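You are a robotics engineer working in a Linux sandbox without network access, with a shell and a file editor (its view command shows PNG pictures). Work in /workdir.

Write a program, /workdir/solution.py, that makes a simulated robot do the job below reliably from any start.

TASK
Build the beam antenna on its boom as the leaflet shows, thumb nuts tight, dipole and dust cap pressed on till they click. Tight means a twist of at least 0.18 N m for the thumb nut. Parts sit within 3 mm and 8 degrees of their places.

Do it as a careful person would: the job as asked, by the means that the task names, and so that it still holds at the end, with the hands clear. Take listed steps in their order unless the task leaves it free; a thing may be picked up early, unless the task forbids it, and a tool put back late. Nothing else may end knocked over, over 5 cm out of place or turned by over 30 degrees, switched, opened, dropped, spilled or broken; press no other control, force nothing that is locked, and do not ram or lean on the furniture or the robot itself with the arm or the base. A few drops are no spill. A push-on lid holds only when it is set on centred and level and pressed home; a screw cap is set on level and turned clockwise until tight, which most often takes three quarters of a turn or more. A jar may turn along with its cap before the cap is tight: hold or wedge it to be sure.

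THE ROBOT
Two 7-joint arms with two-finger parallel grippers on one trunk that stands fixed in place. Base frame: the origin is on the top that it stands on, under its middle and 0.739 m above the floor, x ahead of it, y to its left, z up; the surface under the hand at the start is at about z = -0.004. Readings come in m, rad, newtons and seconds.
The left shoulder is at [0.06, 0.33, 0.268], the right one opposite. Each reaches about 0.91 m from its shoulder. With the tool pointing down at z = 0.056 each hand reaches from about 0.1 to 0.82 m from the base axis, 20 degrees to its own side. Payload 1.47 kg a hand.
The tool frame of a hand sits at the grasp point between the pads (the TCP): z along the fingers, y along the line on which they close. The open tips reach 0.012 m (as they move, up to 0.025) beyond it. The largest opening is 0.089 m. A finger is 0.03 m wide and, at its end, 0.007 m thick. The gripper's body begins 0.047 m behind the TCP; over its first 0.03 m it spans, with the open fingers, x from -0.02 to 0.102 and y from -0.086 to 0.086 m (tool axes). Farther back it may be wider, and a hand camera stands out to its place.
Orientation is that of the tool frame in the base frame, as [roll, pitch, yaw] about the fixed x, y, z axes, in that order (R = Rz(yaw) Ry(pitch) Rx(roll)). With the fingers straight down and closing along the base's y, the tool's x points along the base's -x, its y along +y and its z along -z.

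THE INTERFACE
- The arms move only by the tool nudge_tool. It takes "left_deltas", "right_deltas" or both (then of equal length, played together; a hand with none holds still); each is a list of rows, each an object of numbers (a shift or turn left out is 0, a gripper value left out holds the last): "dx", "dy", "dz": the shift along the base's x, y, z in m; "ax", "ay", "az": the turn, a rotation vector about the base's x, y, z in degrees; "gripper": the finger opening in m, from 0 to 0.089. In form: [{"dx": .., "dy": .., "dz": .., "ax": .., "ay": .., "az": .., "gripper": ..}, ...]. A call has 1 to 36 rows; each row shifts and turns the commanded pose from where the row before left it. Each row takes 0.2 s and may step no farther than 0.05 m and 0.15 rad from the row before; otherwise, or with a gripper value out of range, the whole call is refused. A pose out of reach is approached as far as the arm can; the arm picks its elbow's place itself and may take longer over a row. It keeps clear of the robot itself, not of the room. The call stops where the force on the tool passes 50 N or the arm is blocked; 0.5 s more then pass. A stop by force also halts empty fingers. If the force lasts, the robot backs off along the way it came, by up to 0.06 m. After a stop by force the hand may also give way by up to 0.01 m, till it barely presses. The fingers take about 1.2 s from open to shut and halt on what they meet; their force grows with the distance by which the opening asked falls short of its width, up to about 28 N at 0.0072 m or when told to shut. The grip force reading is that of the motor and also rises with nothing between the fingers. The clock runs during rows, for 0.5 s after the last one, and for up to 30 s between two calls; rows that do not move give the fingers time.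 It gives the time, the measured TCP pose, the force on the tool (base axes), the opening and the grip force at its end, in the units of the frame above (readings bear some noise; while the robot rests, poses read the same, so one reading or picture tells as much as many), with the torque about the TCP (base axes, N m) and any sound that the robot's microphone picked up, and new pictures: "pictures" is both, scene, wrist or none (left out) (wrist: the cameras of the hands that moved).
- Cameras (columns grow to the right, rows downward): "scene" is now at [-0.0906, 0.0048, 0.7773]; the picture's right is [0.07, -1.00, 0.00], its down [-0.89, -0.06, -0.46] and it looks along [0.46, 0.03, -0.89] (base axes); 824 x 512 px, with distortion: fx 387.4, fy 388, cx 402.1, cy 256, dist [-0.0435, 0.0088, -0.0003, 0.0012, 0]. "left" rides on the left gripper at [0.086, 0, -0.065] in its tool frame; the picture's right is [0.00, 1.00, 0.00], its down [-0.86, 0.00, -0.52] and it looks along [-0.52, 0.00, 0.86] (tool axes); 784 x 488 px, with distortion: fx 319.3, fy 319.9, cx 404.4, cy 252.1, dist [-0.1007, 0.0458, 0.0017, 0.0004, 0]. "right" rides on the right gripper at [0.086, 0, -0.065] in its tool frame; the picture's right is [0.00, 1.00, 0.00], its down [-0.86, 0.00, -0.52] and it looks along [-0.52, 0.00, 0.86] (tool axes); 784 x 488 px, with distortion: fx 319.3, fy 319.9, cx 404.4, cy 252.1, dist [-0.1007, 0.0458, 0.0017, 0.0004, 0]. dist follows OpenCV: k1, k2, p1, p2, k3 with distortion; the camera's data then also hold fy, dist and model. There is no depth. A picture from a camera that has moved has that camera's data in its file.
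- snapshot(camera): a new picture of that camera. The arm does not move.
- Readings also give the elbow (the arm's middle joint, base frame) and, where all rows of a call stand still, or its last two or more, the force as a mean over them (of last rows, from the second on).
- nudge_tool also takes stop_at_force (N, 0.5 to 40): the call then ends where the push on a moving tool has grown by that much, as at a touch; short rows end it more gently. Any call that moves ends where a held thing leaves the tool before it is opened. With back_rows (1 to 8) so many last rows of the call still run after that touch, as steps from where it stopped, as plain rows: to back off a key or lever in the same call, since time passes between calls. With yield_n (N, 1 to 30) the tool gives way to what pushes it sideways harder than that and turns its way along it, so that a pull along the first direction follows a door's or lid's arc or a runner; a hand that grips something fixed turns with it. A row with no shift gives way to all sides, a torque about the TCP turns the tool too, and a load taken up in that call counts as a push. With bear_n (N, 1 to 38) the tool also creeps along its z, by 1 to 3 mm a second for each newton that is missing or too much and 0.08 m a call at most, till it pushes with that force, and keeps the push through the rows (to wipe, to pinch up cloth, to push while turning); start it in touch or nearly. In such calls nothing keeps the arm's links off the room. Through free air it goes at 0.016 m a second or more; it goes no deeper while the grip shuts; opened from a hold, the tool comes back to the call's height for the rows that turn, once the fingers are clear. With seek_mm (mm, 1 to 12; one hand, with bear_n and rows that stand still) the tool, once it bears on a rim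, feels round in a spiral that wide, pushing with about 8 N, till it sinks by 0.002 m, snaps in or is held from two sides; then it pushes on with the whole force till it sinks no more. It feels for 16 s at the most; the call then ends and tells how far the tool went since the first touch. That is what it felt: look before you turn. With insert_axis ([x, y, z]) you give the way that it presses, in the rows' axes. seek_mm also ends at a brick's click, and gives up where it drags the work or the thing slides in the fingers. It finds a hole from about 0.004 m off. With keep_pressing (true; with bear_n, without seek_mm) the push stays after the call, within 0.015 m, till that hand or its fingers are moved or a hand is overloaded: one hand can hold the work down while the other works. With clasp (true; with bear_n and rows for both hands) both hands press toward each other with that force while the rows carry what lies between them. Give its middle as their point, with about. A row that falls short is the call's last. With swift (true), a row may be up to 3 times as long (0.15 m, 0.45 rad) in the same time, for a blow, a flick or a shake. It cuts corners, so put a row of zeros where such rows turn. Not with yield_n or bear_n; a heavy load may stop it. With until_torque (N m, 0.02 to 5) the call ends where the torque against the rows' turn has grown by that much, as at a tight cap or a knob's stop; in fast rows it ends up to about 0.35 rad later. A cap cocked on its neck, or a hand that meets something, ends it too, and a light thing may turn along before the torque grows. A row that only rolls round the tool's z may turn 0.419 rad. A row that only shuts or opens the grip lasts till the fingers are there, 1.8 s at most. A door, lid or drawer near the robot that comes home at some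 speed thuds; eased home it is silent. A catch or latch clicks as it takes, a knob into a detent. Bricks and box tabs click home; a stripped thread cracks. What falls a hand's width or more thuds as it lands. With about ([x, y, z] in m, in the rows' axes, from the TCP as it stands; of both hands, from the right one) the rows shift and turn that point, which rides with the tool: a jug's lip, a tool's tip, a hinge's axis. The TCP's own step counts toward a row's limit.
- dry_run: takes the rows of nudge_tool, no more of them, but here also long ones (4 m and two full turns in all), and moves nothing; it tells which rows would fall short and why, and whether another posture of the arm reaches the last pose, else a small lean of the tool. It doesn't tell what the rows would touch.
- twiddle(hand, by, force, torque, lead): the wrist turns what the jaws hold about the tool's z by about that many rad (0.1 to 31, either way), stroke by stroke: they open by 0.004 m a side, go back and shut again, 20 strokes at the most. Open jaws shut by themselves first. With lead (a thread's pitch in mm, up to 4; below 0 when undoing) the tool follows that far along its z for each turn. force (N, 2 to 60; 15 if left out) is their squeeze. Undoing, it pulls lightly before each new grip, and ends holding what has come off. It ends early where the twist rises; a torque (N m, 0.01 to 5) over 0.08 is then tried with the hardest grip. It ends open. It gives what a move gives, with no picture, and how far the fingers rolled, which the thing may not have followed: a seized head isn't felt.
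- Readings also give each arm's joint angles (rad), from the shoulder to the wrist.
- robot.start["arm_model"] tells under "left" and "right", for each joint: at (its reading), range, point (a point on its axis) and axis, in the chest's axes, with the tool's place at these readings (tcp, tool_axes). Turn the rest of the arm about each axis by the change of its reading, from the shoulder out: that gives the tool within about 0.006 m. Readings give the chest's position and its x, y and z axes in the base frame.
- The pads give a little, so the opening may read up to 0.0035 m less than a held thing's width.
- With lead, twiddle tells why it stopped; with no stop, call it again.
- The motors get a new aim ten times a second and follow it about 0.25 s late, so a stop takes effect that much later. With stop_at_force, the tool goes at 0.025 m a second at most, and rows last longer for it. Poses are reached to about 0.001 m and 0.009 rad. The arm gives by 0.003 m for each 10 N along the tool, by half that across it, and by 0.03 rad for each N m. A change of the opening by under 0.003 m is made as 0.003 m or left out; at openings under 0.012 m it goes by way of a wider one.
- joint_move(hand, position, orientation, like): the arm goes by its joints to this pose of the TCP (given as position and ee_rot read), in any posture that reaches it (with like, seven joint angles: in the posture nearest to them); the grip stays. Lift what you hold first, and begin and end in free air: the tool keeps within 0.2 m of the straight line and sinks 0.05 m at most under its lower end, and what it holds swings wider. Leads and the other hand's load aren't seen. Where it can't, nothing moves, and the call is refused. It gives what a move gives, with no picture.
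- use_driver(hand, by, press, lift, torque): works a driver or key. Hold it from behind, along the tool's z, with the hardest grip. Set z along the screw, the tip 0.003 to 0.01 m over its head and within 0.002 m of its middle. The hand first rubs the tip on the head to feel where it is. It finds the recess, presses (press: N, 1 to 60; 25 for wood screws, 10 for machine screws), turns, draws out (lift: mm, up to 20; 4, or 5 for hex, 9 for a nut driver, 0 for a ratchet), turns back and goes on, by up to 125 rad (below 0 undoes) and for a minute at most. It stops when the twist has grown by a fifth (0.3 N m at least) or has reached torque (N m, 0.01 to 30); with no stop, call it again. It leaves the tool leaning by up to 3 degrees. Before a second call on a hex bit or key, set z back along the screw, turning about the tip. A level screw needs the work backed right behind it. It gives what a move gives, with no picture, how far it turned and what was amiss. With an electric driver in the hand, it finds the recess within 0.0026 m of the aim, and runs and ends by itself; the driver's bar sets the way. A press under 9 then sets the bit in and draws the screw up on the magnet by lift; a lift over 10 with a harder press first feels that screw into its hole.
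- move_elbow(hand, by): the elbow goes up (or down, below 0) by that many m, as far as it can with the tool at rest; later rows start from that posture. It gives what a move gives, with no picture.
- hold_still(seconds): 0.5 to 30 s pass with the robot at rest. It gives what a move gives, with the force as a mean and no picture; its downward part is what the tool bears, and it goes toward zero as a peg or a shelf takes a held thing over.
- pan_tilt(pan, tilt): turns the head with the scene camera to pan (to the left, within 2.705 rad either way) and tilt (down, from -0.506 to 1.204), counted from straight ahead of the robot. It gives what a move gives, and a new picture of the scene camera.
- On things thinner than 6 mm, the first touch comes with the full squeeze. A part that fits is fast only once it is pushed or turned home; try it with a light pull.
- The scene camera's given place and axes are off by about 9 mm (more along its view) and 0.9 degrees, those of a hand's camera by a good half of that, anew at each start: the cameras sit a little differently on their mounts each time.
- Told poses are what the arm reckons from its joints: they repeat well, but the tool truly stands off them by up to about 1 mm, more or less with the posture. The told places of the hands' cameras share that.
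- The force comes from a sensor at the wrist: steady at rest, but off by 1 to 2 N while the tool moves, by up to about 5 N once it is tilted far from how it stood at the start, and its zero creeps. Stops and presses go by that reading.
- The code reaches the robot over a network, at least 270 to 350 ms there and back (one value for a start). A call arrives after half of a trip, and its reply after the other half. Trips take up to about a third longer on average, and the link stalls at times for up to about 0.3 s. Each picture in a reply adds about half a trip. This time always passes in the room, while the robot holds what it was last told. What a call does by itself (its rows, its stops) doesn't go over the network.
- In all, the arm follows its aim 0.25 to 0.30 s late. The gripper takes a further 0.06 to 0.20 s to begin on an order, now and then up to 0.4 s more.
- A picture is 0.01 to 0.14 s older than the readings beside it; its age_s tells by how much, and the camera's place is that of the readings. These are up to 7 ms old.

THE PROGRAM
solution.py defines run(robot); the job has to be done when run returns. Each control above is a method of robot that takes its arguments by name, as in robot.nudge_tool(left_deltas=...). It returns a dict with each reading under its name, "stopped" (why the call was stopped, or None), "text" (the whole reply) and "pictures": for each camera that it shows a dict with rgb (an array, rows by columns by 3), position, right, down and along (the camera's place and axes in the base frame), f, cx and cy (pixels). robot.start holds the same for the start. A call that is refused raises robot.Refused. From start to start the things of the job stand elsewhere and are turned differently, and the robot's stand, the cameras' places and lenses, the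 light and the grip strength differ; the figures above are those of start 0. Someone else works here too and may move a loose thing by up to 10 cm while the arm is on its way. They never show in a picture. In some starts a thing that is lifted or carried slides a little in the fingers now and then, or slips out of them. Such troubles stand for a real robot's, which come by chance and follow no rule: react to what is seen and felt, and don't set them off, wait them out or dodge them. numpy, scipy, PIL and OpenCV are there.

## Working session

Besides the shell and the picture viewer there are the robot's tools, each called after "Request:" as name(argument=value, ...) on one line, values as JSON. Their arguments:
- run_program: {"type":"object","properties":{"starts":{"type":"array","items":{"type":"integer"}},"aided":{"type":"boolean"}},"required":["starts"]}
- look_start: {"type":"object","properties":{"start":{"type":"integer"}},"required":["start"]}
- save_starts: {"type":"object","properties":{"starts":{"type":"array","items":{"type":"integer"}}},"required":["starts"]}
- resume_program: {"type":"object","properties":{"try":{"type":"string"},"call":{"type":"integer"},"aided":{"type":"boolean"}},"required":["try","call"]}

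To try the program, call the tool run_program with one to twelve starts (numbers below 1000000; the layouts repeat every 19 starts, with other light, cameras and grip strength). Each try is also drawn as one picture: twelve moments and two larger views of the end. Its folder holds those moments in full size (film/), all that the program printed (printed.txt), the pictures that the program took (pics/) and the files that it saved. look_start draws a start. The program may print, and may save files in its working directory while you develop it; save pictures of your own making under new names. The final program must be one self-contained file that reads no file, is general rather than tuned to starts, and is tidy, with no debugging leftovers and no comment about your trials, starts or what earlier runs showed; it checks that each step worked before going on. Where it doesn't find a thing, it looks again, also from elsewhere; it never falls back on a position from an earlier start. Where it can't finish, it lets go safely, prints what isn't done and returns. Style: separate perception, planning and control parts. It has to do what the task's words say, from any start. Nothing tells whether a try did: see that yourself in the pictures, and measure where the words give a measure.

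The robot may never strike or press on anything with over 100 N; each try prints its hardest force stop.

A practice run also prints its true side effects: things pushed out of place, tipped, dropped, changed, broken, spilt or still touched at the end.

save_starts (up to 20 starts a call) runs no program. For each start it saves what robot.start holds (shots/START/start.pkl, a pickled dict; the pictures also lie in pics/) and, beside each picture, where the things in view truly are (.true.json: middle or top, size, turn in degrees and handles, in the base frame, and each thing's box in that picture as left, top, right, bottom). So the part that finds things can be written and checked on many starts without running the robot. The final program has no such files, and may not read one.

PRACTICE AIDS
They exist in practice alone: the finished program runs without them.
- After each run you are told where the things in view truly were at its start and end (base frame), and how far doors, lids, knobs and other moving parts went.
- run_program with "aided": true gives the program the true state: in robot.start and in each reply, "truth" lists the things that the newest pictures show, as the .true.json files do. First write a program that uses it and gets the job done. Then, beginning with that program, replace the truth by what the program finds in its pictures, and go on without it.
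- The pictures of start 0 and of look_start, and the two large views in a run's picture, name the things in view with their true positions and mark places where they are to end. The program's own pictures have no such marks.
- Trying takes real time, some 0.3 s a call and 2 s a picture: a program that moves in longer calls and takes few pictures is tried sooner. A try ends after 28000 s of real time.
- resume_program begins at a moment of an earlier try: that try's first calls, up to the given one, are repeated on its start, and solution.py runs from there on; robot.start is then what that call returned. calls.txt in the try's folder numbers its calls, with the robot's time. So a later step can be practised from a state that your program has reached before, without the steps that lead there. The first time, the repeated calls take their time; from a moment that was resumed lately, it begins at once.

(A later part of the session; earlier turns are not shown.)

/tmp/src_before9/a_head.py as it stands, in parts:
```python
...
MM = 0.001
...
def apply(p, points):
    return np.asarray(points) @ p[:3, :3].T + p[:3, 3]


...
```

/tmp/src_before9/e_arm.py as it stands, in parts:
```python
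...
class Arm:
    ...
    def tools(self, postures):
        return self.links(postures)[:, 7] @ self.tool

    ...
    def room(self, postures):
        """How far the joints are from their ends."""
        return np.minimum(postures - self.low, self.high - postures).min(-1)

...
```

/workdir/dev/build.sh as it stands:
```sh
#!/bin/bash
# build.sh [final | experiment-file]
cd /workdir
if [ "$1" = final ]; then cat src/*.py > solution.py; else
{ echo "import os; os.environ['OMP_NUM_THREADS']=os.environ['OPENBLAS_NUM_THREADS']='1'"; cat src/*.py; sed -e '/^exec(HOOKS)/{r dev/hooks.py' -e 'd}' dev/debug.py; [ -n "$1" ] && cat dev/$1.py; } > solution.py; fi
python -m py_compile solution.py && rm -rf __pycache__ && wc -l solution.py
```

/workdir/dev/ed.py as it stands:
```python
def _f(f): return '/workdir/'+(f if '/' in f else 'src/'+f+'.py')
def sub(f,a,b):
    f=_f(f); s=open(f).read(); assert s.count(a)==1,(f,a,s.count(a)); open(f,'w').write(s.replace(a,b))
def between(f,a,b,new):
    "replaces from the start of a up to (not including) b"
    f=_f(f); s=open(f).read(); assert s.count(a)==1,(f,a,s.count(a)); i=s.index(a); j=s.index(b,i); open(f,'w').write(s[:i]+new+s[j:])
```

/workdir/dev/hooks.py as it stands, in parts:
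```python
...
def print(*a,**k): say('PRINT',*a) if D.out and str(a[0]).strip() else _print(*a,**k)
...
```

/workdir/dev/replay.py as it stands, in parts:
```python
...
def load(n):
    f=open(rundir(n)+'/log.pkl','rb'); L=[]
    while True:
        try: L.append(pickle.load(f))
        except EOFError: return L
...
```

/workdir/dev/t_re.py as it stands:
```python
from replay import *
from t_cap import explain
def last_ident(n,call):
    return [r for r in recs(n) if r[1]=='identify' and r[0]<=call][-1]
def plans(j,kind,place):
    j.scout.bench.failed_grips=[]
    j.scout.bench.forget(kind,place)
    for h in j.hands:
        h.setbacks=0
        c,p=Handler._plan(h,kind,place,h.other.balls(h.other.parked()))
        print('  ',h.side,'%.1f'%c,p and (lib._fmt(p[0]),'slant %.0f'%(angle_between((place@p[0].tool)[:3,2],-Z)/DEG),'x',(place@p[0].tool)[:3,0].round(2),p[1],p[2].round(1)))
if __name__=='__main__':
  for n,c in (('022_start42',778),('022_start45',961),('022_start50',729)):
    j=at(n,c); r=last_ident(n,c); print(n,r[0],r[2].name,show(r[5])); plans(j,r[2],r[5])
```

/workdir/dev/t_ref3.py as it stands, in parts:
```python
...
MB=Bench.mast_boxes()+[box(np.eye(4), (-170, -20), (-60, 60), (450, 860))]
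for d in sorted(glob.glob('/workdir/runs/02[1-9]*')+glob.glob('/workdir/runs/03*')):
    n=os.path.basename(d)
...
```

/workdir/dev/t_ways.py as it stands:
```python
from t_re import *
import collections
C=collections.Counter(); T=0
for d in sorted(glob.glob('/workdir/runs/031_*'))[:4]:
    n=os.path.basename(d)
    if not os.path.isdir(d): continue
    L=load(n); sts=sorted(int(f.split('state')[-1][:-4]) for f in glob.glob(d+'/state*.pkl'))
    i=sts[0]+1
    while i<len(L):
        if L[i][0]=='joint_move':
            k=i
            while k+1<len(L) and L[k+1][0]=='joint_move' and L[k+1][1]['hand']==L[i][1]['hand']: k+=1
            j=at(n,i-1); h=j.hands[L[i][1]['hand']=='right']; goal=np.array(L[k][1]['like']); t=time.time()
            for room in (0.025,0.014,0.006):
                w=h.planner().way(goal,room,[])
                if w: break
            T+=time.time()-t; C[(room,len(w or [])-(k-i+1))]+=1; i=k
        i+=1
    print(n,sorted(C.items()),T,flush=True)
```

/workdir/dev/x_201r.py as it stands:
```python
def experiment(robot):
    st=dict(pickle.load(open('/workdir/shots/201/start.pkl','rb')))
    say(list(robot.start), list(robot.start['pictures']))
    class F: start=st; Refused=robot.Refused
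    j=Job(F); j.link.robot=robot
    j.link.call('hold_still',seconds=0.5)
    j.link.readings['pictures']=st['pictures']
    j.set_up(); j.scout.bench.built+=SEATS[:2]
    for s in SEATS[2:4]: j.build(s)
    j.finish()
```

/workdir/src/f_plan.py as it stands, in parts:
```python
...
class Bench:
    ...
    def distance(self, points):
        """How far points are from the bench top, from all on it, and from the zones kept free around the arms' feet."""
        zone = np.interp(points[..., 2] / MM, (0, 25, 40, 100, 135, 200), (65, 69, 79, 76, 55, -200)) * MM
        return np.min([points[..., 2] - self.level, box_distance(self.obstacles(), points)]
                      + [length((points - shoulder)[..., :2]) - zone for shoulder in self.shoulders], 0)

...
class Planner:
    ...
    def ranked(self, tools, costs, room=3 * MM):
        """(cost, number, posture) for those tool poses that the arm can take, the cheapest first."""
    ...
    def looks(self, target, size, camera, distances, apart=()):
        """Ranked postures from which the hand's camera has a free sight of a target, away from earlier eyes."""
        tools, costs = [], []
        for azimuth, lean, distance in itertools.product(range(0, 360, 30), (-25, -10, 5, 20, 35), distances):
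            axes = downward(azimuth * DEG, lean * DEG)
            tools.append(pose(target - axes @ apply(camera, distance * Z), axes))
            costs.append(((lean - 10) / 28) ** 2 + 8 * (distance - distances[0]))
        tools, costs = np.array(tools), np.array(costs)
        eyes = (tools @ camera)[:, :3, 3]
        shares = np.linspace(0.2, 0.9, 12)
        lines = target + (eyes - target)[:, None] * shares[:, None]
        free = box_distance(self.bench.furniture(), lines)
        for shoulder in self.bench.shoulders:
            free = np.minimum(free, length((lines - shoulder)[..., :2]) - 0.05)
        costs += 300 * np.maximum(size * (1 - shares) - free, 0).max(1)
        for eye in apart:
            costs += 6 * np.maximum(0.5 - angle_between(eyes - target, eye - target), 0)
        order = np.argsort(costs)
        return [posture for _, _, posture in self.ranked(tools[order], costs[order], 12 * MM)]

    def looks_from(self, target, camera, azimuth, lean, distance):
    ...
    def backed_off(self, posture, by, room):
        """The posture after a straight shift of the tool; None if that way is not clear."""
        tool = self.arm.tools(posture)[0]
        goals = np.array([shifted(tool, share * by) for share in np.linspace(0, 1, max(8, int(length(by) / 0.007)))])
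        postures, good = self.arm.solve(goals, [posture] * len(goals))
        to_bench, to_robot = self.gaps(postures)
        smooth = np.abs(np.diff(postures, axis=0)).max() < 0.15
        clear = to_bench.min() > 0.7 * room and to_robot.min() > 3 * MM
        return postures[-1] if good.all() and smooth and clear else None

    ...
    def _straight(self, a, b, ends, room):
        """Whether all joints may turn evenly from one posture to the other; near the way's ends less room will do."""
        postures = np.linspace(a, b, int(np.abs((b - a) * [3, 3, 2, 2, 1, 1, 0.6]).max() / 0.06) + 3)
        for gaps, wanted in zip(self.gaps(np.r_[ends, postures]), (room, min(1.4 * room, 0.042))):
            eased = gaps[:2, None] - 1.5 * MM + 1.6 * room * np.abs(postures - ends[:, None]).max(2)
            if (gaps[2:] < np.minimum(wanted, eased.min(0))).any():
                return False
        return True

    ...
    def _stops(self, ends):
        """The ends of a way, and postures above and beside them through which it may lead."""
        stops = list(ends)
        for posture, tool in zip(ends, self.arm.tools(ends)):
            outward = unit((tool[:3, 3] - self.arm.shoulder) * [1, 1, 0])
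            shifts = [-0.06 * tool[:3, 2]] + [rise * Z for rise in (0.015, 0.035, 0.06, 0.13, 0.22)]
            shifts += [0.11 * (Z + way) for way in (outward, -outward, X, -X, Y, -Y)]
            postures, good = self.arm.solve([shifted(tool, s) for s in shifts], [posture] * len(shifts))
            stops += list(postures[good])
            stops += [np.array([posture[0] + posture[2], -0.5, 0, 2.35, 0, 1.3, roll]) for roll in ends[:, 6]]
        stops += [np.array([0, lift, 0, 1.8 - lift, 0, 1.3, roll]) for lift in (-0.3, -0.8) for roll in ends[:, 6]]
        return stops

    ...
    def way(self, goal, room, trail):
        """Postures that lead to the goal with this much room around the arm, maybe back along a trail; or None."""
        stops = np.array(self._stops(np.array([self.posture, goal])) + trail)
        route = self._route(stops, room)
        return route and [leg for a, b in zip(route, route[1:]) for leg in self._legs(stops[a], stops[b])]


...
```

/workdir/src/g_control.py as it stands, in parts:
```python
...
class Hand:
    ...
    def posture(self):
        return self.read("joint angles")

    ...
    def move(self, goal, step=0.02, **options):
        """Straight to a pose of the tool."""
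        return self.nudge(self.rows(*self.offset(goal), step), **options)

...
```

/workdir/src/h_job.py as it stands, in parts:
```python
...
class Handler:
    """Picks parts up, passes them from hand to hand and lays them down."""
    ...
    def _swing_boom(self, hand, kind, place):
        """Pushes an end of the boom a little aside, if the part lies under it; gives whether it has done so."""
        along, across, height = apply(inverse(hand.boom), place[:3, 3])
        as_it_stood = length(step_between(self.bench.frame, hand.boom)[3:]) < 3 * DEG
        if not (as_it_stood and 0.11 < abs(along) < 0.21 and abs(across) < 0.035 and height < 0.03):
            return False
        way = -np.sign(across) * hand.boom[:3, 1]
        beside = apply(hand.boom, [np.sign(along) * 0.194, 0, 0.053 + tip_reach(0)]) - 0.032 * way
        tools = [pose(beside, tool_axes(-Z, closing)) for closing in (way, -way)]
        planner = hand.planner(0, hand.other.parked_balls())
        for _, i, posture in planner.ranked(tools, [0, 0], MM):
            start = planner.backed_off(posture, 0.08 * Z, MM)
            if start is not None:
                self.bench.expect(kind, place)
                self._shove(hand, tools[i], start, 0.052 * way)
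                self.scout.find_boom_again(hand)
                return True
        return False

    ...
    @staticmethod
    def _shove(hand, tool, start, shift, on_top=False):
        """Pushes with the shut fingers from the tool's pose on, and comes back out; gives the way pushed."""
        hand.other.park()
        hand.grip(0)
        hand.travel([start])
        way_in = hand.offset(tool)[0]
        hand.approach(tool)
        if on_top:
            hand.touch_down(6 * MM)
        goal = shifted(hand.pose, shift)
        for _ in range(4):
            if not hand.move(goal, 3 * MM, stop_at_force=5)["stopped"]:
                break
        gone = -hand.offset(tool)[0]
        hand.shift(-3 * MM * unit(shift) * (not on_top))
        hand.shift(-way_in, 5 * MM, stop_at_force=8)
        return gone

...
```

```bash
cd /workdir/dev && sed -e "s#sorted(glob.glob('/workdir/runs/02\[1-9\]\*')+glob.glob('/workdir/runs/03\*'))#sorted(glob.glob('/workdir/runs/039*'))#" t_ref3.py > t_ref4.py && python t_ref4.py | head -28 | cut -c1-150; cat > /tmp/a.py <<'E'
import sys; sys.path.insert(0,'/workdir/dev')
from t_re import *
Q=[]
for d in sorted(glob.glob('/workdir/runs/02[7-9]*')+glob.glob('/workdir/runs/03[0-3]*')):
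    n=os.path.basename(d)
    if not os.path.exists(d+'/log.pkl'): continue
    for i,(name,a,r) in enumerate(load(n)):
        if name=='joint_move' and 'like' in a and a['like'][3]>2.97: print(n,i,np.array(a['like']),np.array(a['position']))
E
python /tmp/a.py | awk '{if($1!=l)c=0; l=$1; if(c++<2)print}'
```

```text
039_start201 382 left REF 9 (6, 38, 1, 12) [ 100. -192.  213.] 62 33 [ 82. -82. 268.] [ 1.47  0.54  0.01  1.92 -1.25  1.15  2.38] -0.88
039_start201 448 left REF 10 (6, 36, 1, 12) [  90. -198.  199.] 61 21 [ 83.  94. 448.] [ 1.47  0.75  0.    1.75 -1.27  1.13  2.41] -0.85
039_start201 312 left REF 12 (6, 37, 1, 12) [  76. -192.  226.] 66 33 [ 89. -80. 264.] [ 1.47  0.55 -0.    1.92 -1.27  1.13  2.39] -0.92
039_start201 314 left REF 12 (6, 37, 1, 12) [  76. -192.  226.] 66 33 [ 89. -80. 264.] [ 1.47  0.55 -0.    1.92 -1.27  1.13  2.39] -0.92
039_start201 381 left REF 12 (6, 37, 0, 6) [  74. -228.  178.] 61 21 [ 83.  94. 447.] [ 1.47  0.75  0.    1.74 -1.27  1.14  2.41] -0.88
039_start201 122 left REF 13 (6, 38, 0, 6) [  54. -228.  190.] 43 28 [ 58. -63. 384.] [ 1.58  0.68  0.    1.76 -1.18  1.21  2.38] -0.85
039_start201 184 left REF 13 (6, 38, 0, 6) [  54. -228.  190.] 43 28 [ 58. -63. 384.] [ 1.58  0.68  0.    1.76 -1.18  1.21  2.38] -0.85
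039_start201 185 left REF 13 (6, 39, 1, 12) [ 109. -176.  221.] 43 33 [ 65. -66. 289.] [ 1.53  0.45 -0.02  1.99 -1.22  1.17  2.37] -0.85
039_start201 187 left REF 13 (6, 39, 1, 12) [ 109. -176.  221.] 43 33 [ 65. -66. 289.] [ 1.53  0.45 -0.02  1.99 -1.22  1.17  2.37] -0.85
039_start201 251 left REF 13 (6, 38, 0, 6) [  54. -228.  190.] 43 28 [ 58. -63. 384.] [ 1.58  0.68  0.    1.76 -1.18  1.21  2.38] -0.85
039_start201 252 left REF 13 (6, 39, 1, 12) [ 109. -177.  222.] 43 33 [ 65. -67. 289.] [ 1.54  0.45 -0.03  1.99 -1.22  1.17  2.37] -0.85
039_start201 254 left REF 13 (6, 39, 1, 12) [ 109. -177.  222.] 43 33 [ 65. -67. 289.] [ 1.54  0.45 -0.03  1.99 -1.22  1.17  2.37] -0.85
039_start201 307 left REF 13 (6, 37, 0, 6) [  75. -227.  177.] 62 21 [ 84.  94. 447.] [ 1.47  0.75  0.    1.74 -1.27  1.13  2.41] -0.92
039_start201 311 left REF 13 (6, 37, 0, 6) [  75. -227.  177.] 62 21 [ 84.  94. 447.] [ 1.47  0.75  0.    1.74 -1.27  1.13  2.41] -0.92
039_start201 377 left REF 13 (6, 38, 0, 6) [  52. -229.  191.] 42 28 [ 57. -63. 385.] [ 1.58  0.68  0.    1.76 -1.17  1.21  2.38] -0.88
039_start201 123 left REF 14 (6, 39, 1, 12) [ 110. -176.  221.] 44 33 [ 66. -67. 289.] [ 1.5   0.45  0.01  1.99 -1.23  1.17  2.37] -0.85
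039_start201 125 left REF 14 (6, 39, 1, 12) [ 110. -176.  221.] 44 33 [ 66. -67. 289.] [ 1.5   0.45  0.01  1.99 -1.23  1.17  2.37] -0.85
039_start201 449 left REF 14 (6, 37, 2, 13) [  77. -177.  241.] 60 34 [ 87. -76. 245.] [ 1.45  0.48  0.01  1.99 -1.28  1.13  2.39] -0.85
039_start201 451 left REF 14 (6, 37, 2, 13) [  77. -177.  241.] 60 34 [ 87. -76. 245.] [ 1.45  0.48  0.01  1.99 -1.28  1.13  2.39] -0.85
039_start201 378 left REF 15 (6, 39, 1, 12) [ 108. -177.  222.] 42 33 [ 64. -67. 290.] [ 1.52  0.45 -0.    1.99 -1.22  1.18  2.37] -0.88
039_start201 380 left REF 15 (6, 39, 1, 12) [ 108. -177.  222.] 42 33 [ 64. -67. 290.] [ 1.52  0.45 -0.    1.99 -1.22  1.18  2.37] -0.88
039_start201 383 left REF 15 (6, 37, 2, 13) [  67. -173.  254.] 50 34 [ 76. -72. 257.] [ 1.47  0.44  0.01  2.01 -1.25  1.16  2.37] -0.88
039_start201 308 left REF 18 (6, 37, 2, 13) [  76. -178.  240.] 60 34 [ 86. -78. 245.] [ 1.47  0.48 -0.01  1.98 -1.27  1.13  2.39] -0.92
039_start201 310 left REF 18 (6, 37, 2, 13) [  76. -178.  240.] 60 34 [ 86. -78. 245.] [ 1.47  0.48 -0.01  1.98 -1.27  1.13  2.39] -0.92
039_start201 124 left ok 19 (6, 37, 2, 14) [  66. -151.  272.] 42 34 [ 75. -50. 275.] [ 1.44  0.34  0.04  2.1  -1.25  1.16  2.37] -0.85
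039_start201 186 left ok 19 (6, 37, 2, 14) [  66. -150.  273.] 42 34 [ 74. -50. 275.] [ 1.49  0.34 -0.01  2.1  -1.24  1.15  2.36] -0.85
039_start201 253 left ok 19 (6, 37, 2, 14) [  66. -150.  273.] 42 34 [ 74. -50. 275.] [ 1.51  0.34 -0.04  2.1  -1.24  1.15  2.36] -0.85
039_start201 313 left ok 19 (6, 37, 2, 13) [  76. -171.  247.] 57 34 [ 85. -71. 251.] [ 1.46  0.45 -0.01  2.01 -1.27  1.13  2.38] -0.92
027_start60 584 [ 0.3  -0.85 -1.    3.   -0.91  0.93  0.13] [ 0.26 -0.44  0.07]
028_start82 161 [ 1.71 -0.92 -1.    3.05 -1.33  0.99  1.71] [ 0.24 -0.14  0.07]
028_start87 1327 [-1.01 -0.65  0.    2.98  0.02  1.25  0.03] [ 0.13 -0.44  0.1 ]
028_start87 1398 [-2.77 -0.81 -0.07  2.97 -0.13  1.41 -0.13] [-0.06  0.35  0.13]
028_start88 637 [ 2.48 -1.14  0.    3.01 -0.02  1.45 -0.13] [-0.05  0.24  0.16]
028_start88 643 [ 1.53 -1.25 -0.5   2.98 -0.41  1.55  0.4 ] [0.14 0.21 0.16]
028_start89 151 [ 0.65 -0.88 -1.    2.98 -0.9   0.98 -1.  ] [ 0.29 -0.36  0.08]
028_start91 156 [ 0.12 -0.84 -1.    2.98 -0.89  0.94  0.4 ] [ 0.24 -0.48  0.07]
028_start91 594 [-0.23 -0.86 -1.    3.01 -0.92  0.93  1.42] [ 0.18 -0.52  0.07]
031_start79 651 [ 0.3  -0.87 -1.    3.   -0.91  0.95 -1.24] [ 0.26 -0.44  0.07]
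031_start80 232 [ 0.74 -0.97 -1.    2.98 -0.92  1.07  1.25] [0.29 0.35 0.09]
```

```bash
cd /workdir/dev && python - <<'E'
from ed import *
sub('f_plan','and to_robot.min() > 3 * MM\n','and to_robot.min() > 3 * MM and to_robot[-1] > 0.02\n')
sub('f_plan','''        order = np.argsort(costs)
        return [posture for _, _, posture in self.ranked(tools[order], costs[order], 12 * MM)]
''','''        between_tips = np.array([apply(tool, np.linspace(-Y, Y, 7) * 0.04 + 0.012 * Z) for tool in tools])
        may_shut = self.bench.distance(between_tips).min(1) > 0.026
        return [posture for _, _, posture in self.ranked(tools[may_shut], costs[may_shut], 12 * MM)]
''')
sub('f_plan','''        postures = np.linspace(a, b, int(np.abs((b - a) * [3, 3, 2, 2, 1, 1, 0.6]).max() / 0.06) + 3)
''','''        count = int(np.abs((b - a) * [3, 3, 2, 2, 1, 1, 0.6]).max() / 0.04) + 4
        postures = a + np.outer(np.sin(np.linspace(0, np.pi / 2, count)) ** 2, b - a)
''')
sub('f_plan','''            stops += [np.array([posture[0] + posture[2], -0.5''','''            stops += [posture - [0, lift, 0, unfold, 0, 0, 0] for lift, unfold in ((0.2, 0), (0, 0.2), (0.15, 0.5))]
            stops += [np.array([posture[0] + posture[2], -0.5''')
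sub('f_plan','''        stops = np.array(self._stops(np.array([self.posture, goal])) + trail)
''','''        ends = np.array([self.posture, goal])
        stops = np.array(self._stops(ends) + trail)
        stops = np.r_[ends, stops[self.arm.room(stops) > 0.02]]
''')
sub('f_plan','''        """The ends of a way, and postures above and beside them through which it may lead."""
        stops = list(ends)
''','''        """Postures above and beside the ends of a way, through which it may lead."""
        stops = []
''')
sub('h_job','def _shove(hand, tool, start, shift, on_top=False):','def _shove(hand, tool, start, shift, on_top=False, force=5):')
sub('h_job','hand.move(goal, 3 * MM, stop_at_force=5)','hand.move(goal, 3 * MM, stop_at_force=force)')
sub('h_job','start, 0.052 * way)','start, 0.052 * way, force=18)')
E
grep -n "def ranked" -A8 ../src/f_plan.py; python t_ways.py; ./build.sh x_201s
```

```text
218:    def ranked(self, tools, costs, room=3 * MM):
219-        """(cost, number, posture) for those tool poses that the arm can take, the cheapest first."""
220-        tools = np.array(tools)
221-        costs = costs + 0.3 * min(self.setbacks, 4) * np.random.default_rng(self.setbacks).random(len(tools))
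222-        costs = costs + 40 * np.maximum(-tools[:, 0, 3], 0)
223-        body, fingers = self.hand_gaps(tools)
224-        left, found = np.flatnonzero((body > max(room, 2 * MM)) & (fingers > room)), []
225-        for swivels in ((0,), (0.5, -0.5, 1.0, -1.0)):
226-            if len(left) == 0:
031_start106 [((0.025, -1), 1), ((0.025, 0), 69)] 2.540804624557495
031_start107 [((0.025, -1), 4), ((0.025, 0), 126), ((0.025, 1), 1)] 5.406360626220703
031_start76 [((0.025, -1), 5), ((0.025, 0), 214), ((0.025, 1), 1)] 9.65836477279663
031_start77 [((0.025, -1), 7), ((0.025, 0), 277), ((0.025, 1), 1)] 11.844269752502441
2594 solution.py
```

Request:
resume_program(try="032_start201", call=160, aided=true)

```text
start 201: the program ran to its end; ended at 608 s after 189 calls; force stops 0; side effects: none; picture: runs/040_start201/film.png
truly, at the start (base frame, m): element saddle middle [0.268, -0.238, 0.005], turned 2.0 degrees; red element middle [0.394, 0.289, 0.017], turned -61.0 degrees; element saddle middle [0.36, -0.589, 0.005], turned 37.0 degrees; gold element middle [0.356, 0.355, 0.017], turned -61.0 degrees; green element middle [0.412, 0.256, 0.017], turned -61.0 degrees; element saddle middle [0.191, -0.365, 0.005], turned 170.0 degrees; blue element middle [0.375, 0.322, 0.017], turned -61.0 degrees; thumb nut middle [0.468, -0.532, 0.002], turned -25.0 degrees; thumb nut middle [0.152, -0.173, 0.002], turned 156.0 degrees; thumb nut middle [0.456, -0.311, 0.01], turned 133.0 degrees; thumb nut middle [0.537, -0.362, 0.002], turned -32.0 degrees; loop dipole middle [0.435, 0.216, 0.025], turned -61.0 degrees; dust cap middle [0.266, -0.556, 0.002], turned -153.0 degrees; parts board middle [0.391, -0.404, -0.001], turned -88.0 degrees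; element rest middle [0.398, 0.281, 0.005], turned -61.0 degrees; antenna leaflet middle [0.611, -0.059, 0.127], turned -88.0 degrees
truly, at the end (base frame, m): element saddle middle [0.357, -0.213, 0.005], turned 2.0 degrees; red element middle [0.394, 0.289, 0.017], turned -61.0 degrees; element saddle middle [0.383, -0.149, 0.068], turned 101.0 degrees; gold element middle [0.356, 0.355, 0.017], turned -61.0 degrees; element saddle middle [0.368, -0.066, 0.068], turned -79.0 degrees; green element middle [0.412, 0.256, 0.017], turned -61.0 degrees; element saddle middle [0.339, 0.085, 0.068], turned -79.0 degrees; blue element middle [0.375, 0.322, 0.017], turned -61.0 degrees; thumb nut middle [0.468, -0.532, 0.002], turned -25.0 degrees; thumb nut middle [0.152, -0.173, 0.002], turned 156.0 degrees; thumb nut middle [0.456, -0.311, 0.01], turned 133.0 degrees; loop dipole middle [0.435, 0.216, 0.025], turned -61.0 degrees; dust cap middle [0.266, -0.556, 0.002], turned -153.0 degrees; antenna boom middle [0.369, -0.074, 0.043], turned -79.0 degrees; parts board middle [0.391, -0.404, -0.001], turned -88.0 degrees; orange link plug middle [0.261, 0.577, 0.018], turned -88.0 degrees
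```

```bash
cd /workdir/dev && cat $(ls -d ../runs/*_start201 | tail -1)/trace.txt | cut -c1-160 | sed -n '10,28p'; grep -E 'PRINT|REFUSED|Trace' $(ls -d ../runs/*_start201 | tail -1)/trace.txt | head -20
```

```text
 98  438 on_seat -0.4 err [-0.7 -0.7 -0.8] yaw 93.0 tilt 0
 98  438 ## build saddle 356 mm from the red end
105  448 identify saddle [355.9 -213.6 3.1 | -0.0 0.0 -179.8] 0.55 err [-1.1 -0.6 -1.9] yaw 2.0 tilt 0
109  456 identify saddle [357.4 -214.0 4.4 | 0.0 0.0 -178.2] 0.67 err [ 0.4 -1.  -0.6] yaw 2.0 tilt 0
109  456 ## _swing_boom  right saddle [357.4 -214.0 4.4 | 0.0 0.0 -178.2]
117  480 ## find_boom_again  right
126  496 PRINT the saddle had to be brought into the open; trying again
134  509 identify saddle [357.0 -213.6 4.8 | 0.0 0.0 -177.5] 0.71 err [-0.  -0.6 -0.2] yaw 2.0 tilt 0
134  509 ## _swing_boom  right saddle [357.0 -213.6 4.8 | 0.0 0.0 -177.5]
137  515 PRINT no grip on the saddle is in reach; trying again
145  530 identify saddle [356.9 -213.8 4.8 | 0.0 0.0 2.4] 0.73 err [-0.1 -0.8 -0.2] yaw 2.0 tilt 0
145  530 ## _swing_boom  right saddle [356.9 -213.8 4.8 | 0.0 0.0 2.4]
148  538 PRINT no grip on the saddle is in reach; trying again
155  546 identify saddle [356.6 -213.8 5.0 | -0.0 -0.0 -177.6] 0.65 err [-0.4 -0.8 -0. ] yaw 2.0 tilt 0
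155  546 ## _swing_boom  right saddle [356.6 -213.8 5.0 | -0.0 -0.0 -177.6]
158  552 PRINT no grip on the saddle is in reach; trying again
166  567 identify saddle [356.6 -213.6 4.7 | 0.0 -0.0 -177.1] 0.66 err [-0.4 -0.6 -0.3] yaw 2.0 tilt 0
166  567 ## _swing_boom  right saddle [356.6 -213.6 4.7 | 0.0 -0.0 -177.1]
169  573 PRINT no grip on the saddle is in reach; trying again
126  496 PRINT the saddle had to be brought into the open; trying again
137  515 PRINT no grip on the saddle is in reach; trying again
148  538 PRINT no grip on the saddle is in reach; trying again
158  552 PRINT no grip on the saddle is in reach; trying again
169  573 PRINT no grip on the saddle is in reach; trying again
180  590 PRINT no grip on the saddle is in reach; trying again
189  608 Traceback (most recent call last):
```

```bash
cd /workdir/dev && cat > x_201s.py <<'E'
_so=Handler._slide_out; _n=[]
Handler._slide_out=lambda *a: _so(*a) if _n.append(1) or len(_n)>1 else False
E
sed 's/SEATS\[2:4\]/SEATS[2:]/' x_201r.py >> x_201s.py; ./build.sh x_201s
```

```text
2595 solution.py
```

Request:
resume_program(try="032_start201", call=160, aided=true)

```text
start 201: the program ran to its end; ended at 5143 s after 2051 calls; force stops 0; side effects: none; picture: runs/041_start201/film.png
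truly, at the start (base frame, m): element saddle middle [0.268, -0.238, 0.005], turned 2.0 degrees; red element middle [0.394, 0.289, 0.017], turned -61.0 degrees; element saddle middle [0.36, -0.589, 0.005], turned 37.0 degrees; gold element middle [0.356, 0.355, 0.017], turned -61.0 degrees; green element middle [0.412, 0.256, 0.017], turned -61.0 degrees; element saddle middle [0.191, -0.365, 0.005], turned 170.0 degrees; blue element middle [0.375, 0.322, 0.017], turned -61.0 degrees; thumb nut middle [0.468, -0.532, 0.002], turned -25.0 degrees; thumb nut middle [0.152, -0.173, 0.002], turned 156.0 degrees; thumb nut middle [0.456, -0.311, 0.01], turned 133.0 degrees; thumb nut middle [0.537, -0.362, 0.002], turned -32.0 degrees; loop dipole middle [0.435, 0.216, 0.025], turned -61.0 degrees; dust cap middle [0.266, -0.556, 0.002], turned -153.0 degrees; parts board middle [0.391, -0.404, -0.001], turned -88.0 degrees; element rest middle [0.398, 0.281, 0.005], turned -61.0 degrees; antenna leaflet middle [0.611, -0.059, 0.127], turned -88.0 degrees
truly, at the end (base frame, m): element saddle middle [0.402, -0.233, 0.068], turned -79.0 degrees; red element middle [0.337, 0.085, 0.078], turned -79.0 degrees; element saddle middle [0.385, -0.15, 0.068], turned 102.0 degrees; gold element middle [0.367, -0.067, 0.078], turned -78.0 degrees; element saddle middle [0.368, -0.067, 0.068], turned -78.0 degrees; green element middle [0.385, -0.15, 0.078], turned -79.0 degrees; element saddle middle [0.337, 0.085, 0.068], turned -79.0 degrees; blue element middle [0.402, -0.233, 0.078], turned -78.0 degrees; thumb nut middle [0.385, -0.15, 0.089], turned -32.0 degrees; thumb nut middle [0.337, 0.085, 0.089], turned 177.0 degrees; thumb nut middle [0.368, -0.067, 0.089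], turned -170.0 degrees; thumb nut middle [0.401, -0.233, 0.089], turned -35.0 degrees; loop dipole middle [0.435, 0.216, 0.025], turned -61.0 degrees; dust cap middle [0.266, -0.556, 0.002], turned -153.0 degrees; plan key middle [0.266, 0.457, 0.026], turned -88.0 degrees; element rest middle [0.398, 0.281, 0.005], turned -61.0 degrees
```

```bash
cd /workdir/dev && cat $(ls -d ../runs/*_start201 | tail -1)/trace.txt | cut -c1-160 | sed -n '12,28p'; grep -E 'PRINT|REFUSED|Trace' $(ls -d ../runs/*_start201 | tail -1)/trace.txt | head -20; ./build.sh x_201r
```

```text
103  449 identify saddle [356.1 -213.4 3.2 | -0.0 0.0 -179.7] 0.55 err [-0.9 -0.4 -1.8] yaw 2.0 tilt 0
107  457 identify saddle [357.1 -213.8 4.5 | 0.0 -0.0 2.4] 0.69 err [ 0.1 -0.8 -0.5] yaw 2.0 tilt 0
107  457 ## _swing_boom  right saddle [357.1 -213.8 4.5 | 0.0 -0.0 2.4]
113  478 ## find_boom_again  right
122  494 PRINT the saddle had to be brought into the open; trying again
130  508 identify saddle [357.0 -213.8 4.3 | 0.0 -0.0 2.9] 0.61 err [ 0.  -0.8 -0.7] yaw 2.0 tilt 0
134  516 identify saddle [357.0 -213.8 4.2 | 0.0 -0.0 3.0] 0.69 err [ 0.  -0.8 -0.8] yaw 2.0 tilt 0
134  516 ## shove right False [-85.  -4.   0.] [ 0.78 -0.26 -0.57]
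138  536    > nudge_tool {'stop_at_force': 6} z37.6 F [-2.7, -0.8, 0.2] stopped in row 11 (right hand): the force on the tool changed by as much as was asked; t
141  541    > nudge_tool {'stop_at_force': 8} z42.7 F [-2.8, -0.9, -2.3] stopped in row 4 (right hand): the force on the tool changed by as much as was asked; t
141  541 PRINT the right hand stopped: stopped in row 11 (right hand): the force on the tool changed by as much as was asked; the commanded pose now lies on the
151  556 identify saddle [368.4 -212.6 3.6 | 0.0 -0.0 -177.2] 0.55 err [-0.6 -0.6 -1.4] yaw 2.0 tilt 0
155  569 identify saddle [368.4 -213.0 4.1 | -0.0 -0.0 1.3] 0.62 err [-0.6 -1.  -0.9] yaw 2.0 tilt 0
155  569 ## shove right False [ 18. -10.   0.] [ 0.43 -0.55 -0.72]
164  602    > nudge_tool {'stop_at_force': 5} z28.1 F [-2.3, -0.8, 0.2] stopped in row 3 (right hand): the force on the tool changed by as much as was asked; th
170  613 PRINT the saddle had to be brought into the open; trying again
180  632 identify saddle [376.9 -218.0 4.4 | 0.0 0.0 -178.6] 0.76 err [-0.1 -1.  -0.6] yaw 1.0 tilt 0
122  494 PRINT the saddle had to be brought into the open; trying again
141  541 PRINT the right hand stopped: stopped in row 11 (right hand): the force on the tool changed by as much as was asked; the commanded pose now lies on the row's line, as far along as the tool got; trying again
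170  613 PRINT the saddle had to be brought into the open; trying again
211  695 PRINT the boom has been moved; trying again
946 2636 PRINT no loose dipole was found; trying again
1198 3190 PRINT no loose dipole was found; trying again
1240 3290 REFUSED joint_move was refused: it found no way there; nothing moved
1242 3324 REFUSED joint_move was refused: it found no way there; nothing moved
1244 3326 REFUSED joint_move was refused: it found no way there; nothing moved
1363 3571 PRINT no loose dipole was found; trying again
1647 4234 PRINT no loose dipole was found; trying again
1870 4745 PRINT no loose dipole was found; trying again
2051 5143 Traceback (most recent call last):
2593 solution.py
```

Request:
resume_program(try="032_start201", call=160, aided=true)

```text
start 201: the program ran to its end; ended at 699 s after 214 calls; force stops 0; side effects: none; picture: runs/042_start201/film.png
truly, at the start (base frame, m): element saddle middle [0.268, -0.238, 0.005], turned 2.0 degrees; red element middle [0.394, 0.289, 0.017], turned -61.0 degrees; element saddle middle [0.36, -0.589, 0.005], turned 37.0 degrees; gold element middle [0.356, 0.355, 0.017], turned -61.0 degrees; green element middle [0.412, 0.256, 0.017], turned -61.0 degrees; element saddle middle [0.191, -0.365, 0.005], turned 170.0 degrees; blue element middle [0.375, 0.322, 0.017], turned -61.0 degrees; thumb nut middle [0.468, -0.532, 0.002], turned -25.0 degrees; thumb nut middle [0.152, -0.173, 0.002], turned 156.0 degrees; thumb nut middle [0.456, -0.311, 0.01], turned 133.0 degrees; thumb nut middle [0.537, -0.362, 0.002], turned -32.0 degrees; loop dipole middle [0.435, 0.216, 0.025], turned -61.0 degrees; dust cap middle [0.266, -0.556, 0.002], turned -153.0 degrees; parts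 board middle [0.391, -0.404, -0.001], turned -88.0 degrees; element rest middle [0.398, 0.281, 0.005], turned -61.0 degrees; antenna leaflet middle [0.611, -0.059, 0.127], turned -88.0 degrees
truly, at the end (base frame, m): element saddle middle [0.365, -0.234, 0.068], turned 92.0 degrees; red element middle [0.394, 0.289, 0.017], turned -61.0 degrees; element saddle middle [0.361, -0.149, 0.068], turned 93.0 degrees; gold element middle [0.356, 0.355, 0.017], turned -61.0 degrees; element saddle middle [0.357, -0.065, 0.068], turned -87.0 degrees; green element middle [0.412, 0.256, 0.017], turned -61.0 degrees; element saddle middle [0.348, 0.09, 0.068], turned -87.0 degrees; blue element middle [0.375, 0.322, 0.017], turned -61.0 degrees; thumb nut middle [0.468, -0.532, 0.002], turned -25.0 degrees; thumb nut middle [0.152, -0.173, 0.002], turned 156.0 degrees; thumb nut middle [0.456, -0.311, 0.01], turned 133.0 degrees; thumb nut middle [0.537, -0.362, 0.002], turned -32.0 degrees; loop dipole middle [0.435, 0.216, 0.025], turned -61.0 degrees; dust cap middle [0.266, -0.556, 0.002], turned -153.0 degrees; orange link plug middle [0.261, 0.577, 0.018], turned -88.0 degrees; white link plug middle [0.264, 0.517, 0.018], turned -88.0 degrees
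```

```bash
cd /workdir/dev && cat $(ls -d ../runs/*_start201 | tail -1)/trace.txt | cut -c1-160 | sed -n '12,40p'
```

```text
103  444 identify saddle [356.0 -213.5 3.7 | -0.0 0.0 -179.5] 0.55 err [-1.  -0.5 -1.3] yaw 2.0 tilt 0
107  453 identify saddle [357.3 -213.7 4.6 | -0.0 0.0 -177.6] 0.68 err [ 0.3 -0.7 -0.4] yaw 2.0 tilt 0
107  453 ## shove right False [-17. -11.   0.] [-0.45  0.38 -0.81]
118  499 PRINT the saddle had to be brought into the open; trying again
127  516 identify saddle [346.0 -217.3 4.2 | -0.0 0.0 -172.5] 0.81 err [-0.  -0.3 -0.8] yaw 8.0 tilt 0
127  516 ## shove right False [ 33. -44.   0.] [ 0.71 -0.42 -0.57]
136  550 PRINT the saddle had to be brought into the open; trying again
144  566 identify saddle [377.2 -257.8 4.8 | -0.0 -0.0 -172.4] 0.67 err [-0.8 -0.8 -0.2] yaw 7.0 tilt 0
144  566 take right grip(w24 lean60 c4.1) slant 60 spare 16
158  594 inspect SLID [-1.2  2.1  5.5] sup 0.75 open 24.0 err [-0.7 -0.  -1.8] yaw 7.0 tilt 0
158  594 ## put_down  right
162  608    > nudge_tool {'stop_at_force': 3} z27.4 F [2.0, 0.3, 0.9] stopped in row 14 (right hand): the force on the tool changed by as much as was asked; the
175  631 identify saddle [132.4 48.2 4.4 | -0.0 -0.0 92.2] 0.87 err [-0.6  0.2 -0.6] yaw 92.0 tilt 0
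175  631 take left grip(w30 lean0 c0.6) slant 0 spare 16
190  656 inspect [ 0.  -1.  -0.1] sup 0.73 open 29.9 err [-0.6  0.5  0.6] yaw 93.0 tilt 0
195  665 inspect [ 0.   0.6 -0. ] sup 0.48 open 29.9 err [-1.4 -0.1 -0.4] yaw 93.0 tilt 0
202  676 hole: part [-0.2 -0.  19.8] seen [-0.8  0.1 -0. ] cam [ 1.  0. -0.] F [0.3 0.  0. ]
211  690 on_seat 0.6 err [-1.7 -1.2  0.5] yaw 92.0 tilt 0
214  698 END cpu 48
```

```bash
cd /workdir/dev && awk '/build dipole/{f=1} f' ../runs/041_start201/trace.txt | cut -c1-150 | head -40; awk '/build dipole/{f=1} f' ../runs/033_start201/trace.txt | cut -c1-150 | head -4;  grep -n "identify dipole\|EMPTY dipole" ../runs/041_start201/trace.txt | grep -E '\[4[0-9][0-9]\.[0-9] (1[6-9]|2[0-6])[0-9]' | cut -c1-150
```

```text
657 2026 ## build dipole 106 mm from the red end
667 2042 EMPTY dipole [280.9 -14.8 18.0 | 0.0 -0.0 -137.7]
677 2058 identify dipole [530.6 -254.0 26.5 | 174.7 -60.7 7.5] 0.16 err [  95.6 -470.     1.5] yaw -61.0 tilt 0
681 2070 identify dipole [538.8 -265.3 1.6 | -14.6 -46.3 -136.9] 0.09 err [ 103.8 -481.3  -23.4] yaw -61.0 tilt 0
688 2085 identify dipole [540.5 -260.7 19.3 | -7.9 42.4 -2.6] 0.17 err [ 105.5 -476.7   -5.7] yaw -61.0 tilt 0
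692 2094 EMPTY dipole [547.2 -239.0 18.0 | 0.0 -0.0 -125.7]
714 2130 EMPTY dipole [660.8 -249.5 18.0 | -0.0 -0.0 -89.7]
722 2157 identify dipole [-5.7 -331.1 25.3 | 4.3 -43.8 -27.7] 0.16 err [-440.7 -547.1    0.3] yaw -61.0 tilt 0
725 2166 identify dipole [-8.9 -327.0 27.1 | -2.1 -25.7 -132.7] 0.26 err [-443.9 -543.     2.1] yaw -61.0 tilt 0
728 2174 identify dipole [-8.5 -328.5 30.6 | 0.1 41.9 -92.2] 0.25 err [-443.5 -544.5    5.6] yaw -61.0 tilt 0
733 2187 identify dipole [-8.9 -319.8 41.8 | -1.4 39.4 -48.5] 0.16 err [-443.9 -535.8   16.8] yaw -61.0 tilt 0
739 2202 identify dipole [-13.0 -319.1 17.2 | -2.2 45.4 -33.1] 0.10 err [-448.  -535.1   -7.8] yaw -61.0 tilt 0
739 2202 EMPTY dipole [-12.8 -334.9 18.0 | -0.0 -0.0 -33.7]
747 2222 EMPTY dipole [128.7 -623.5 18.0 | 0.0 -0.0 -149.7]
765 2252 identify dipole [-11.7 322.6 28.3 | 1.4 -46.0 -35.5] 0.26 err [-446.7  106.6    3.3] yaw -61.0 tilt 0
769 2263 identify dipole [-16.6 310.6 38.9 | 174.0 52.0 20.5] 0.20 err [-451.6   94.6   13.9] yaw -61.0 tilt 0
774 2277 identify dipole [-7.2 313.1 28.6 | 14.7 90.0 -141.2] 0.11 err [-442.2   97.1    3.6] yaw -61.0 tilt 0
778 2288 identify dipole [-9.2 321.4 24.0 | 5.2 47.4 -129.8] 0.17 err [-444.2  105.4   -1. ] yaw -61.0 tilt 0
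782 2296 identify dipole [-12.0 313.5 21.0 | -44.3 -90.0 -78.3] 0.14 err [-447.    97.5   -4. ] yaw -61.0 tilt 0
782 2296 EMPTY dipole [-19.6 325.6 18.3 | 0.0 -0.0 -133.7]
789 2311 EMPTY dipole [331.8 259.1 18.0 | -0.0 -0.0 -93.7]
795 2319 identify dipole [33.6 289.8 1.0 | -176.2 49.8 57.1] 0.24 err [-401.4   73.8  -24. ] yaw -61.0 tilt 0
806 2341 identify dipole [-6.4 310.0 34.7 | 107.3 90.0 -48.3] 0.13 err [-441.4   94.     9.7] yaw -61.0 tilt 0
810 2352 identify dipole [-2.4 309.2 28.2 | 4.4 39.2 -135.2] 0.20 err [-437.4   93.2    3.2] yaw -61.0 tilt 0
810 2352 EMPTY dipole [123.5 261.9 18.0 | -0.0 0.0 -3.7]
820 2372 EMPTY dipole [663.6 -35.3 18.0 | -0.0 0.0 -11.7]
841 2411 identify dipole [261.2 436.4 2.2 | -1.2 22.5 -87.3] 0.14 err [-173.8  220.4  -22.8] yaw -61.0 tilt 0
844 2419 identify dipole [290.4 438.8 53.0 | -1.4 -38.0 -87.3] 0.12 err [-144.6  222.8   28. ] yaw -61.0 tilt 0
847 2426 identify dipole [292.1 438.6 2.3 | 145.0 -90.0 120.3] 0.13 err [-142.9  222.6  -22.7] yaw -61.0 tilt 0
853 2440 identify dipole [276.7 435.2 2.6 | 16.8 79.5 -76.2] 0.14 err [-158.3  219.2  -22.4] yaw -61.0 tilt 0
853 2440 EMPTY dipole [270.7 435.1 18.0 | -0.0 -0.0 -93.7]
876 2483 identify dipole [20.8 304.8 -6.6 | -179.7 52.5 45.9] 0.24 err [-414.2   88.8  -31.6] yaw -61.0 tilt 0
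879 2489 identify dipole [33.8 291.3 -0.2 | 178.4 42.1 59.0] 0.23 err [-401.2   75.3  -25.2] yaw -61.0 tilt 0
882 2496 identify dipole [53.3 271.6 13.9 | 153.6 77.8 74.4] 0.19 err [-381.7   55.6  -11.1] yaw -61.0 tilt 0
891 2520 EMPTY dipole [15.3 274.0 18.0 | 0.0 -0.0 -131.7]
898 2533 identify dipole [438.8 440.6 6.5 | 158.0 90.0 151.5] 0.11 err [  3.8 224.6 -18.5] yaw -61.0 tilt 0
901 2542 identify dipole [429.7 446.3 11.3 | 174.6 51.4 93.8] 0.13 err [ -5.3 230.3 -13.7] yaw -61.0 tilt 0
904 2548 identify dipole [431.6 441.8 6.2 | 173.0 42.2 164.0] 0.20 err [ -3.4 225.8 -18.8] yaw -61.0 tilt 0
910 2564 identify dipole [421.8 448.4 7.6 | 176.4 47.0 86.3] 0.10 err [-13.2 232.4 -17.4] yaw -61.0 tilt 0
910 2564 EMPTY dipole [431.7 442.4 18.0 | -0.0 -0.0 -79.7]
652 1690 ## build dipole 106 mm from the red end
660 1706 identify dipole [433.6 214.3 25.1 | -0.0 -0.0 -60.9] 0.83 err [-1.4 -1.7  0.1] yaw -61.0 tilt 0
660 1706 take left grip(w30 lean0 c0.6) slant 0 spare 16
673 1734 inspect [0.1 0.  0.1] sup 0.66 open 29.9 err [-1.8 -1.1  0.6] yaw -61.0 tilt 0
```

```bash
cd /workdir/dev && diff <(sed -n '/^class TopView/,/^def meeting_point/p' final_032.txt) <(sed -n '/^class TopView/,/^def meeting_point/p' ../src/d_find.py); ls ../runs/041_start201/pics | head -5;  ls ../runs/041_start201/pics | wc -l; cat mk_tops.py t_tops.py; ls /tmp/tops | wc -l
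```

```text
27c27
<     def mask(self, colour):
---
>     def mask(self, colour, darker_than=0.72):
31c31
<             return (self.shade < 0.72) & ~self.coloured & (self.bare | self.foot)
---
>             return (self.shade < darker_than) & ~self.coloured & (self.bare | self.foot)
57c57,66
<         mask = (self.mask(kind.colour) & self.open).astype(np.uint8)
---
>         shades = (0.72, 0.64, 0.57, 0.5, 0.44) if kind.colour == "black" else (None,)
>         patches = [patch for shade in shades for patch in self._patches(kind, self.mask(kind.colour, shade))]
>         found = []
>         for place, suits in sorted(patches, key=lambda patch: -patch[1]):
>             if all(length(place[:3, 3] - better[:3, 3]) > 0.018 for better, _ in found):
>                 found.append((place, suits))
>         return found
> 
>     def _patches(self, kind, mask):
>         mask = (mask & self.open).astype(np.uint8)
68d76
<         found = []
73a82,83
>             if kind.colour == "black":
>                 suits *= self._sharp_around(middle)
80,81c90,100
<                 found.append((place, suits))
<         return found
---
>                 yield place, suits
> 
>     def _sharp_around(self, middle):
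>         """How surely a dark patch has a sharp rim on all sides, which a shadow has not."""
>         cells = middle + rod(np.zeros(3), Z, 1)[:24, None, :2] * np.arange(24)[:, None]
>         light = np.log(self.view.sample(cells, self.relative).mean(-1) + 0.05)
>         shown = np.minimum.accumulate(self.view.sample(cells, self.open.astype(np.uint8)), 1)
>         inside = np.percentile(light[:, 2:6], 70)
>         rise = np.minimum(light[:, 8:] - light[:, 5:-3], 0.6 * (light[:, 8:] - inside)) * shown[:, 8:]
>         sharp = np.clip((rise.max(1) - 0.07) / 0.12, 0.3 * (1 - shown[:, 14]), 1)
>         return np.interp(sharp.mean(), (0.45, 0.9), (0, 1)) ** 2
1000_left.json
1000_left.png
1005_left.json
1005_left.png
1009_left.json
1020
# builds dev/tops/<run>.pkl: list of dict(call, TopView-light, truths)
from replay import *
os.makedirs('/workdir/dev/tops',exist_ok=True)
for d in sorted(sum((glob.glob(f'/workdir/runs/{r}_start*') for r in sys.argv[1:]),[])):
    n=os.path.basename(d); L=load(n)
    sts=sorted(int(f.split('state')[-1][:-4]) for f in glob.glob(d+'/state*.pkl'))
    out=[]; jobs={}; rd={}
    for i,l in enumerate(L):
        if isinstance(l[2],str): continue
        rd.update({k:v for k,v in l[2].items() if k!='pictures'})
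        if l[0]!='snapshot' or l[1]['camera']=='scene' or rd[l[1]['camera']+'_opening']<0.08: continue
        st=max([s for s in sts if s<=i] or sts[:1])
        if sts.index(st)>3: break
        if st not in jobs:
            R=Replay(n,10**9); jobs[st]=revive(R,n,st)
        j=jobs[st]; j.link.readings.update(rd); j.link.robot.i=i-2
        h=j.hands[l[1]['camera']=='right']; v=h.view()
        t=TopView(v,j.scout.bench); v.rgb=v.rgb.round().astype(np.uint8)
        out.append(dict(n=n,i=i,view=v.__dict__,bench={k:x for k,x in j.scout.bench.__dict__.items() if k not in('clutter',)},truth=l[2].get('truth',[])))
    lib._P(open(f'/workdir/dev/tops/{n}.pkl','wb')).dump(out); print(n,len(out),end='; ',flush=True)
from tops import *
def alltops(pat='*'):
    for f in sorted(glob.glob(f'/tmp/tops/{pat}.pkl')):
        n,i,d,T,vis,sh=pickle.load(open(f,'rb')); t=TopView.__new__(TopView); t.__dict__.update(d); v=View.__new__(View); v.__dict__.update(d['view']); t.view=v
        t.relative=t.relative.astype(np.float32); t.shade=t.shade.astype(np.float32)
        yield n,i,t,T,vis,np.array(sh)
def crop(t,p,txt):
    im=np.clip(t.relative*130,0,255).astype(np.uint8); im[~t.open,2]=160
    c=(apply(inverse(t.frame),p)[:2]/t.CELL).astype(int)
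    im=np.pad(im,((200,200),(200,200),(0,0)))[c[1]+150:c[1]+250,c[0]+140:c[0]+260].copy()
    for k,s in enumerate(txt.split()): cv2.putText(im,s,(1,10+85*k),0,.33,(255,255,0))
    return im
def evaluate(f,pat='*'):
    tr,fa=[],[]
    for n,i,t,T,vis,sh in alltops(pat):
        S=[(p,s) for p,s in f(t) if length((p[:3,3]-sh)[:,:2]).min()>0.068]
        for p,w in zip(T,vis):
            if w<0.55: continue
            m=[(s,length((q[:3,3]-p)[:2])) for q,s in S if length((q[:3,3]-p)[:2])<0.02]
            s,e=max(m,default=(0,np.nan)); tr.append((s,e,w,crop(t,p,f'{n[9:]}:{i} {s:.2f}') if s<.7 else None))
        for q,s in S:
            if not any(length((q[:3,3]-p)[:2])<0.03 for p in T): fa.append((s,crop(t,q[:3,3],f'{n[9:]}:{i} {s:.2f}') if s>.2 else None))
    a=np.array([x[:3] for x in tr]); b=np.array([x[0] for x in fa])
    print('true',len(a),'below',[(th,int((a[:,0]<th).sum())) for th in(.03,.1,.3,.5,.8)],'err',np.nanpercentile(a[:,1],[50,90,99])*1000)
    print('false above',[(th,int((b>th).sum())) for th in(.03,.1,.3,.5,.8)])
    tr=sorted([x for x in tr if x[3] is not None],key=lambda x:x[0]); fa=sorted([x for x in fa if x[1] is not None],key=lambda x:-x[0])
    save(grid([x[3] for x in tr[:48]],12)+grid([x[1] for x in fa[:48]],12))
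if __name__=='__main__': evaluate(lambda t:t.spots(SADDLES),*sys.argv[1:])
1291
```

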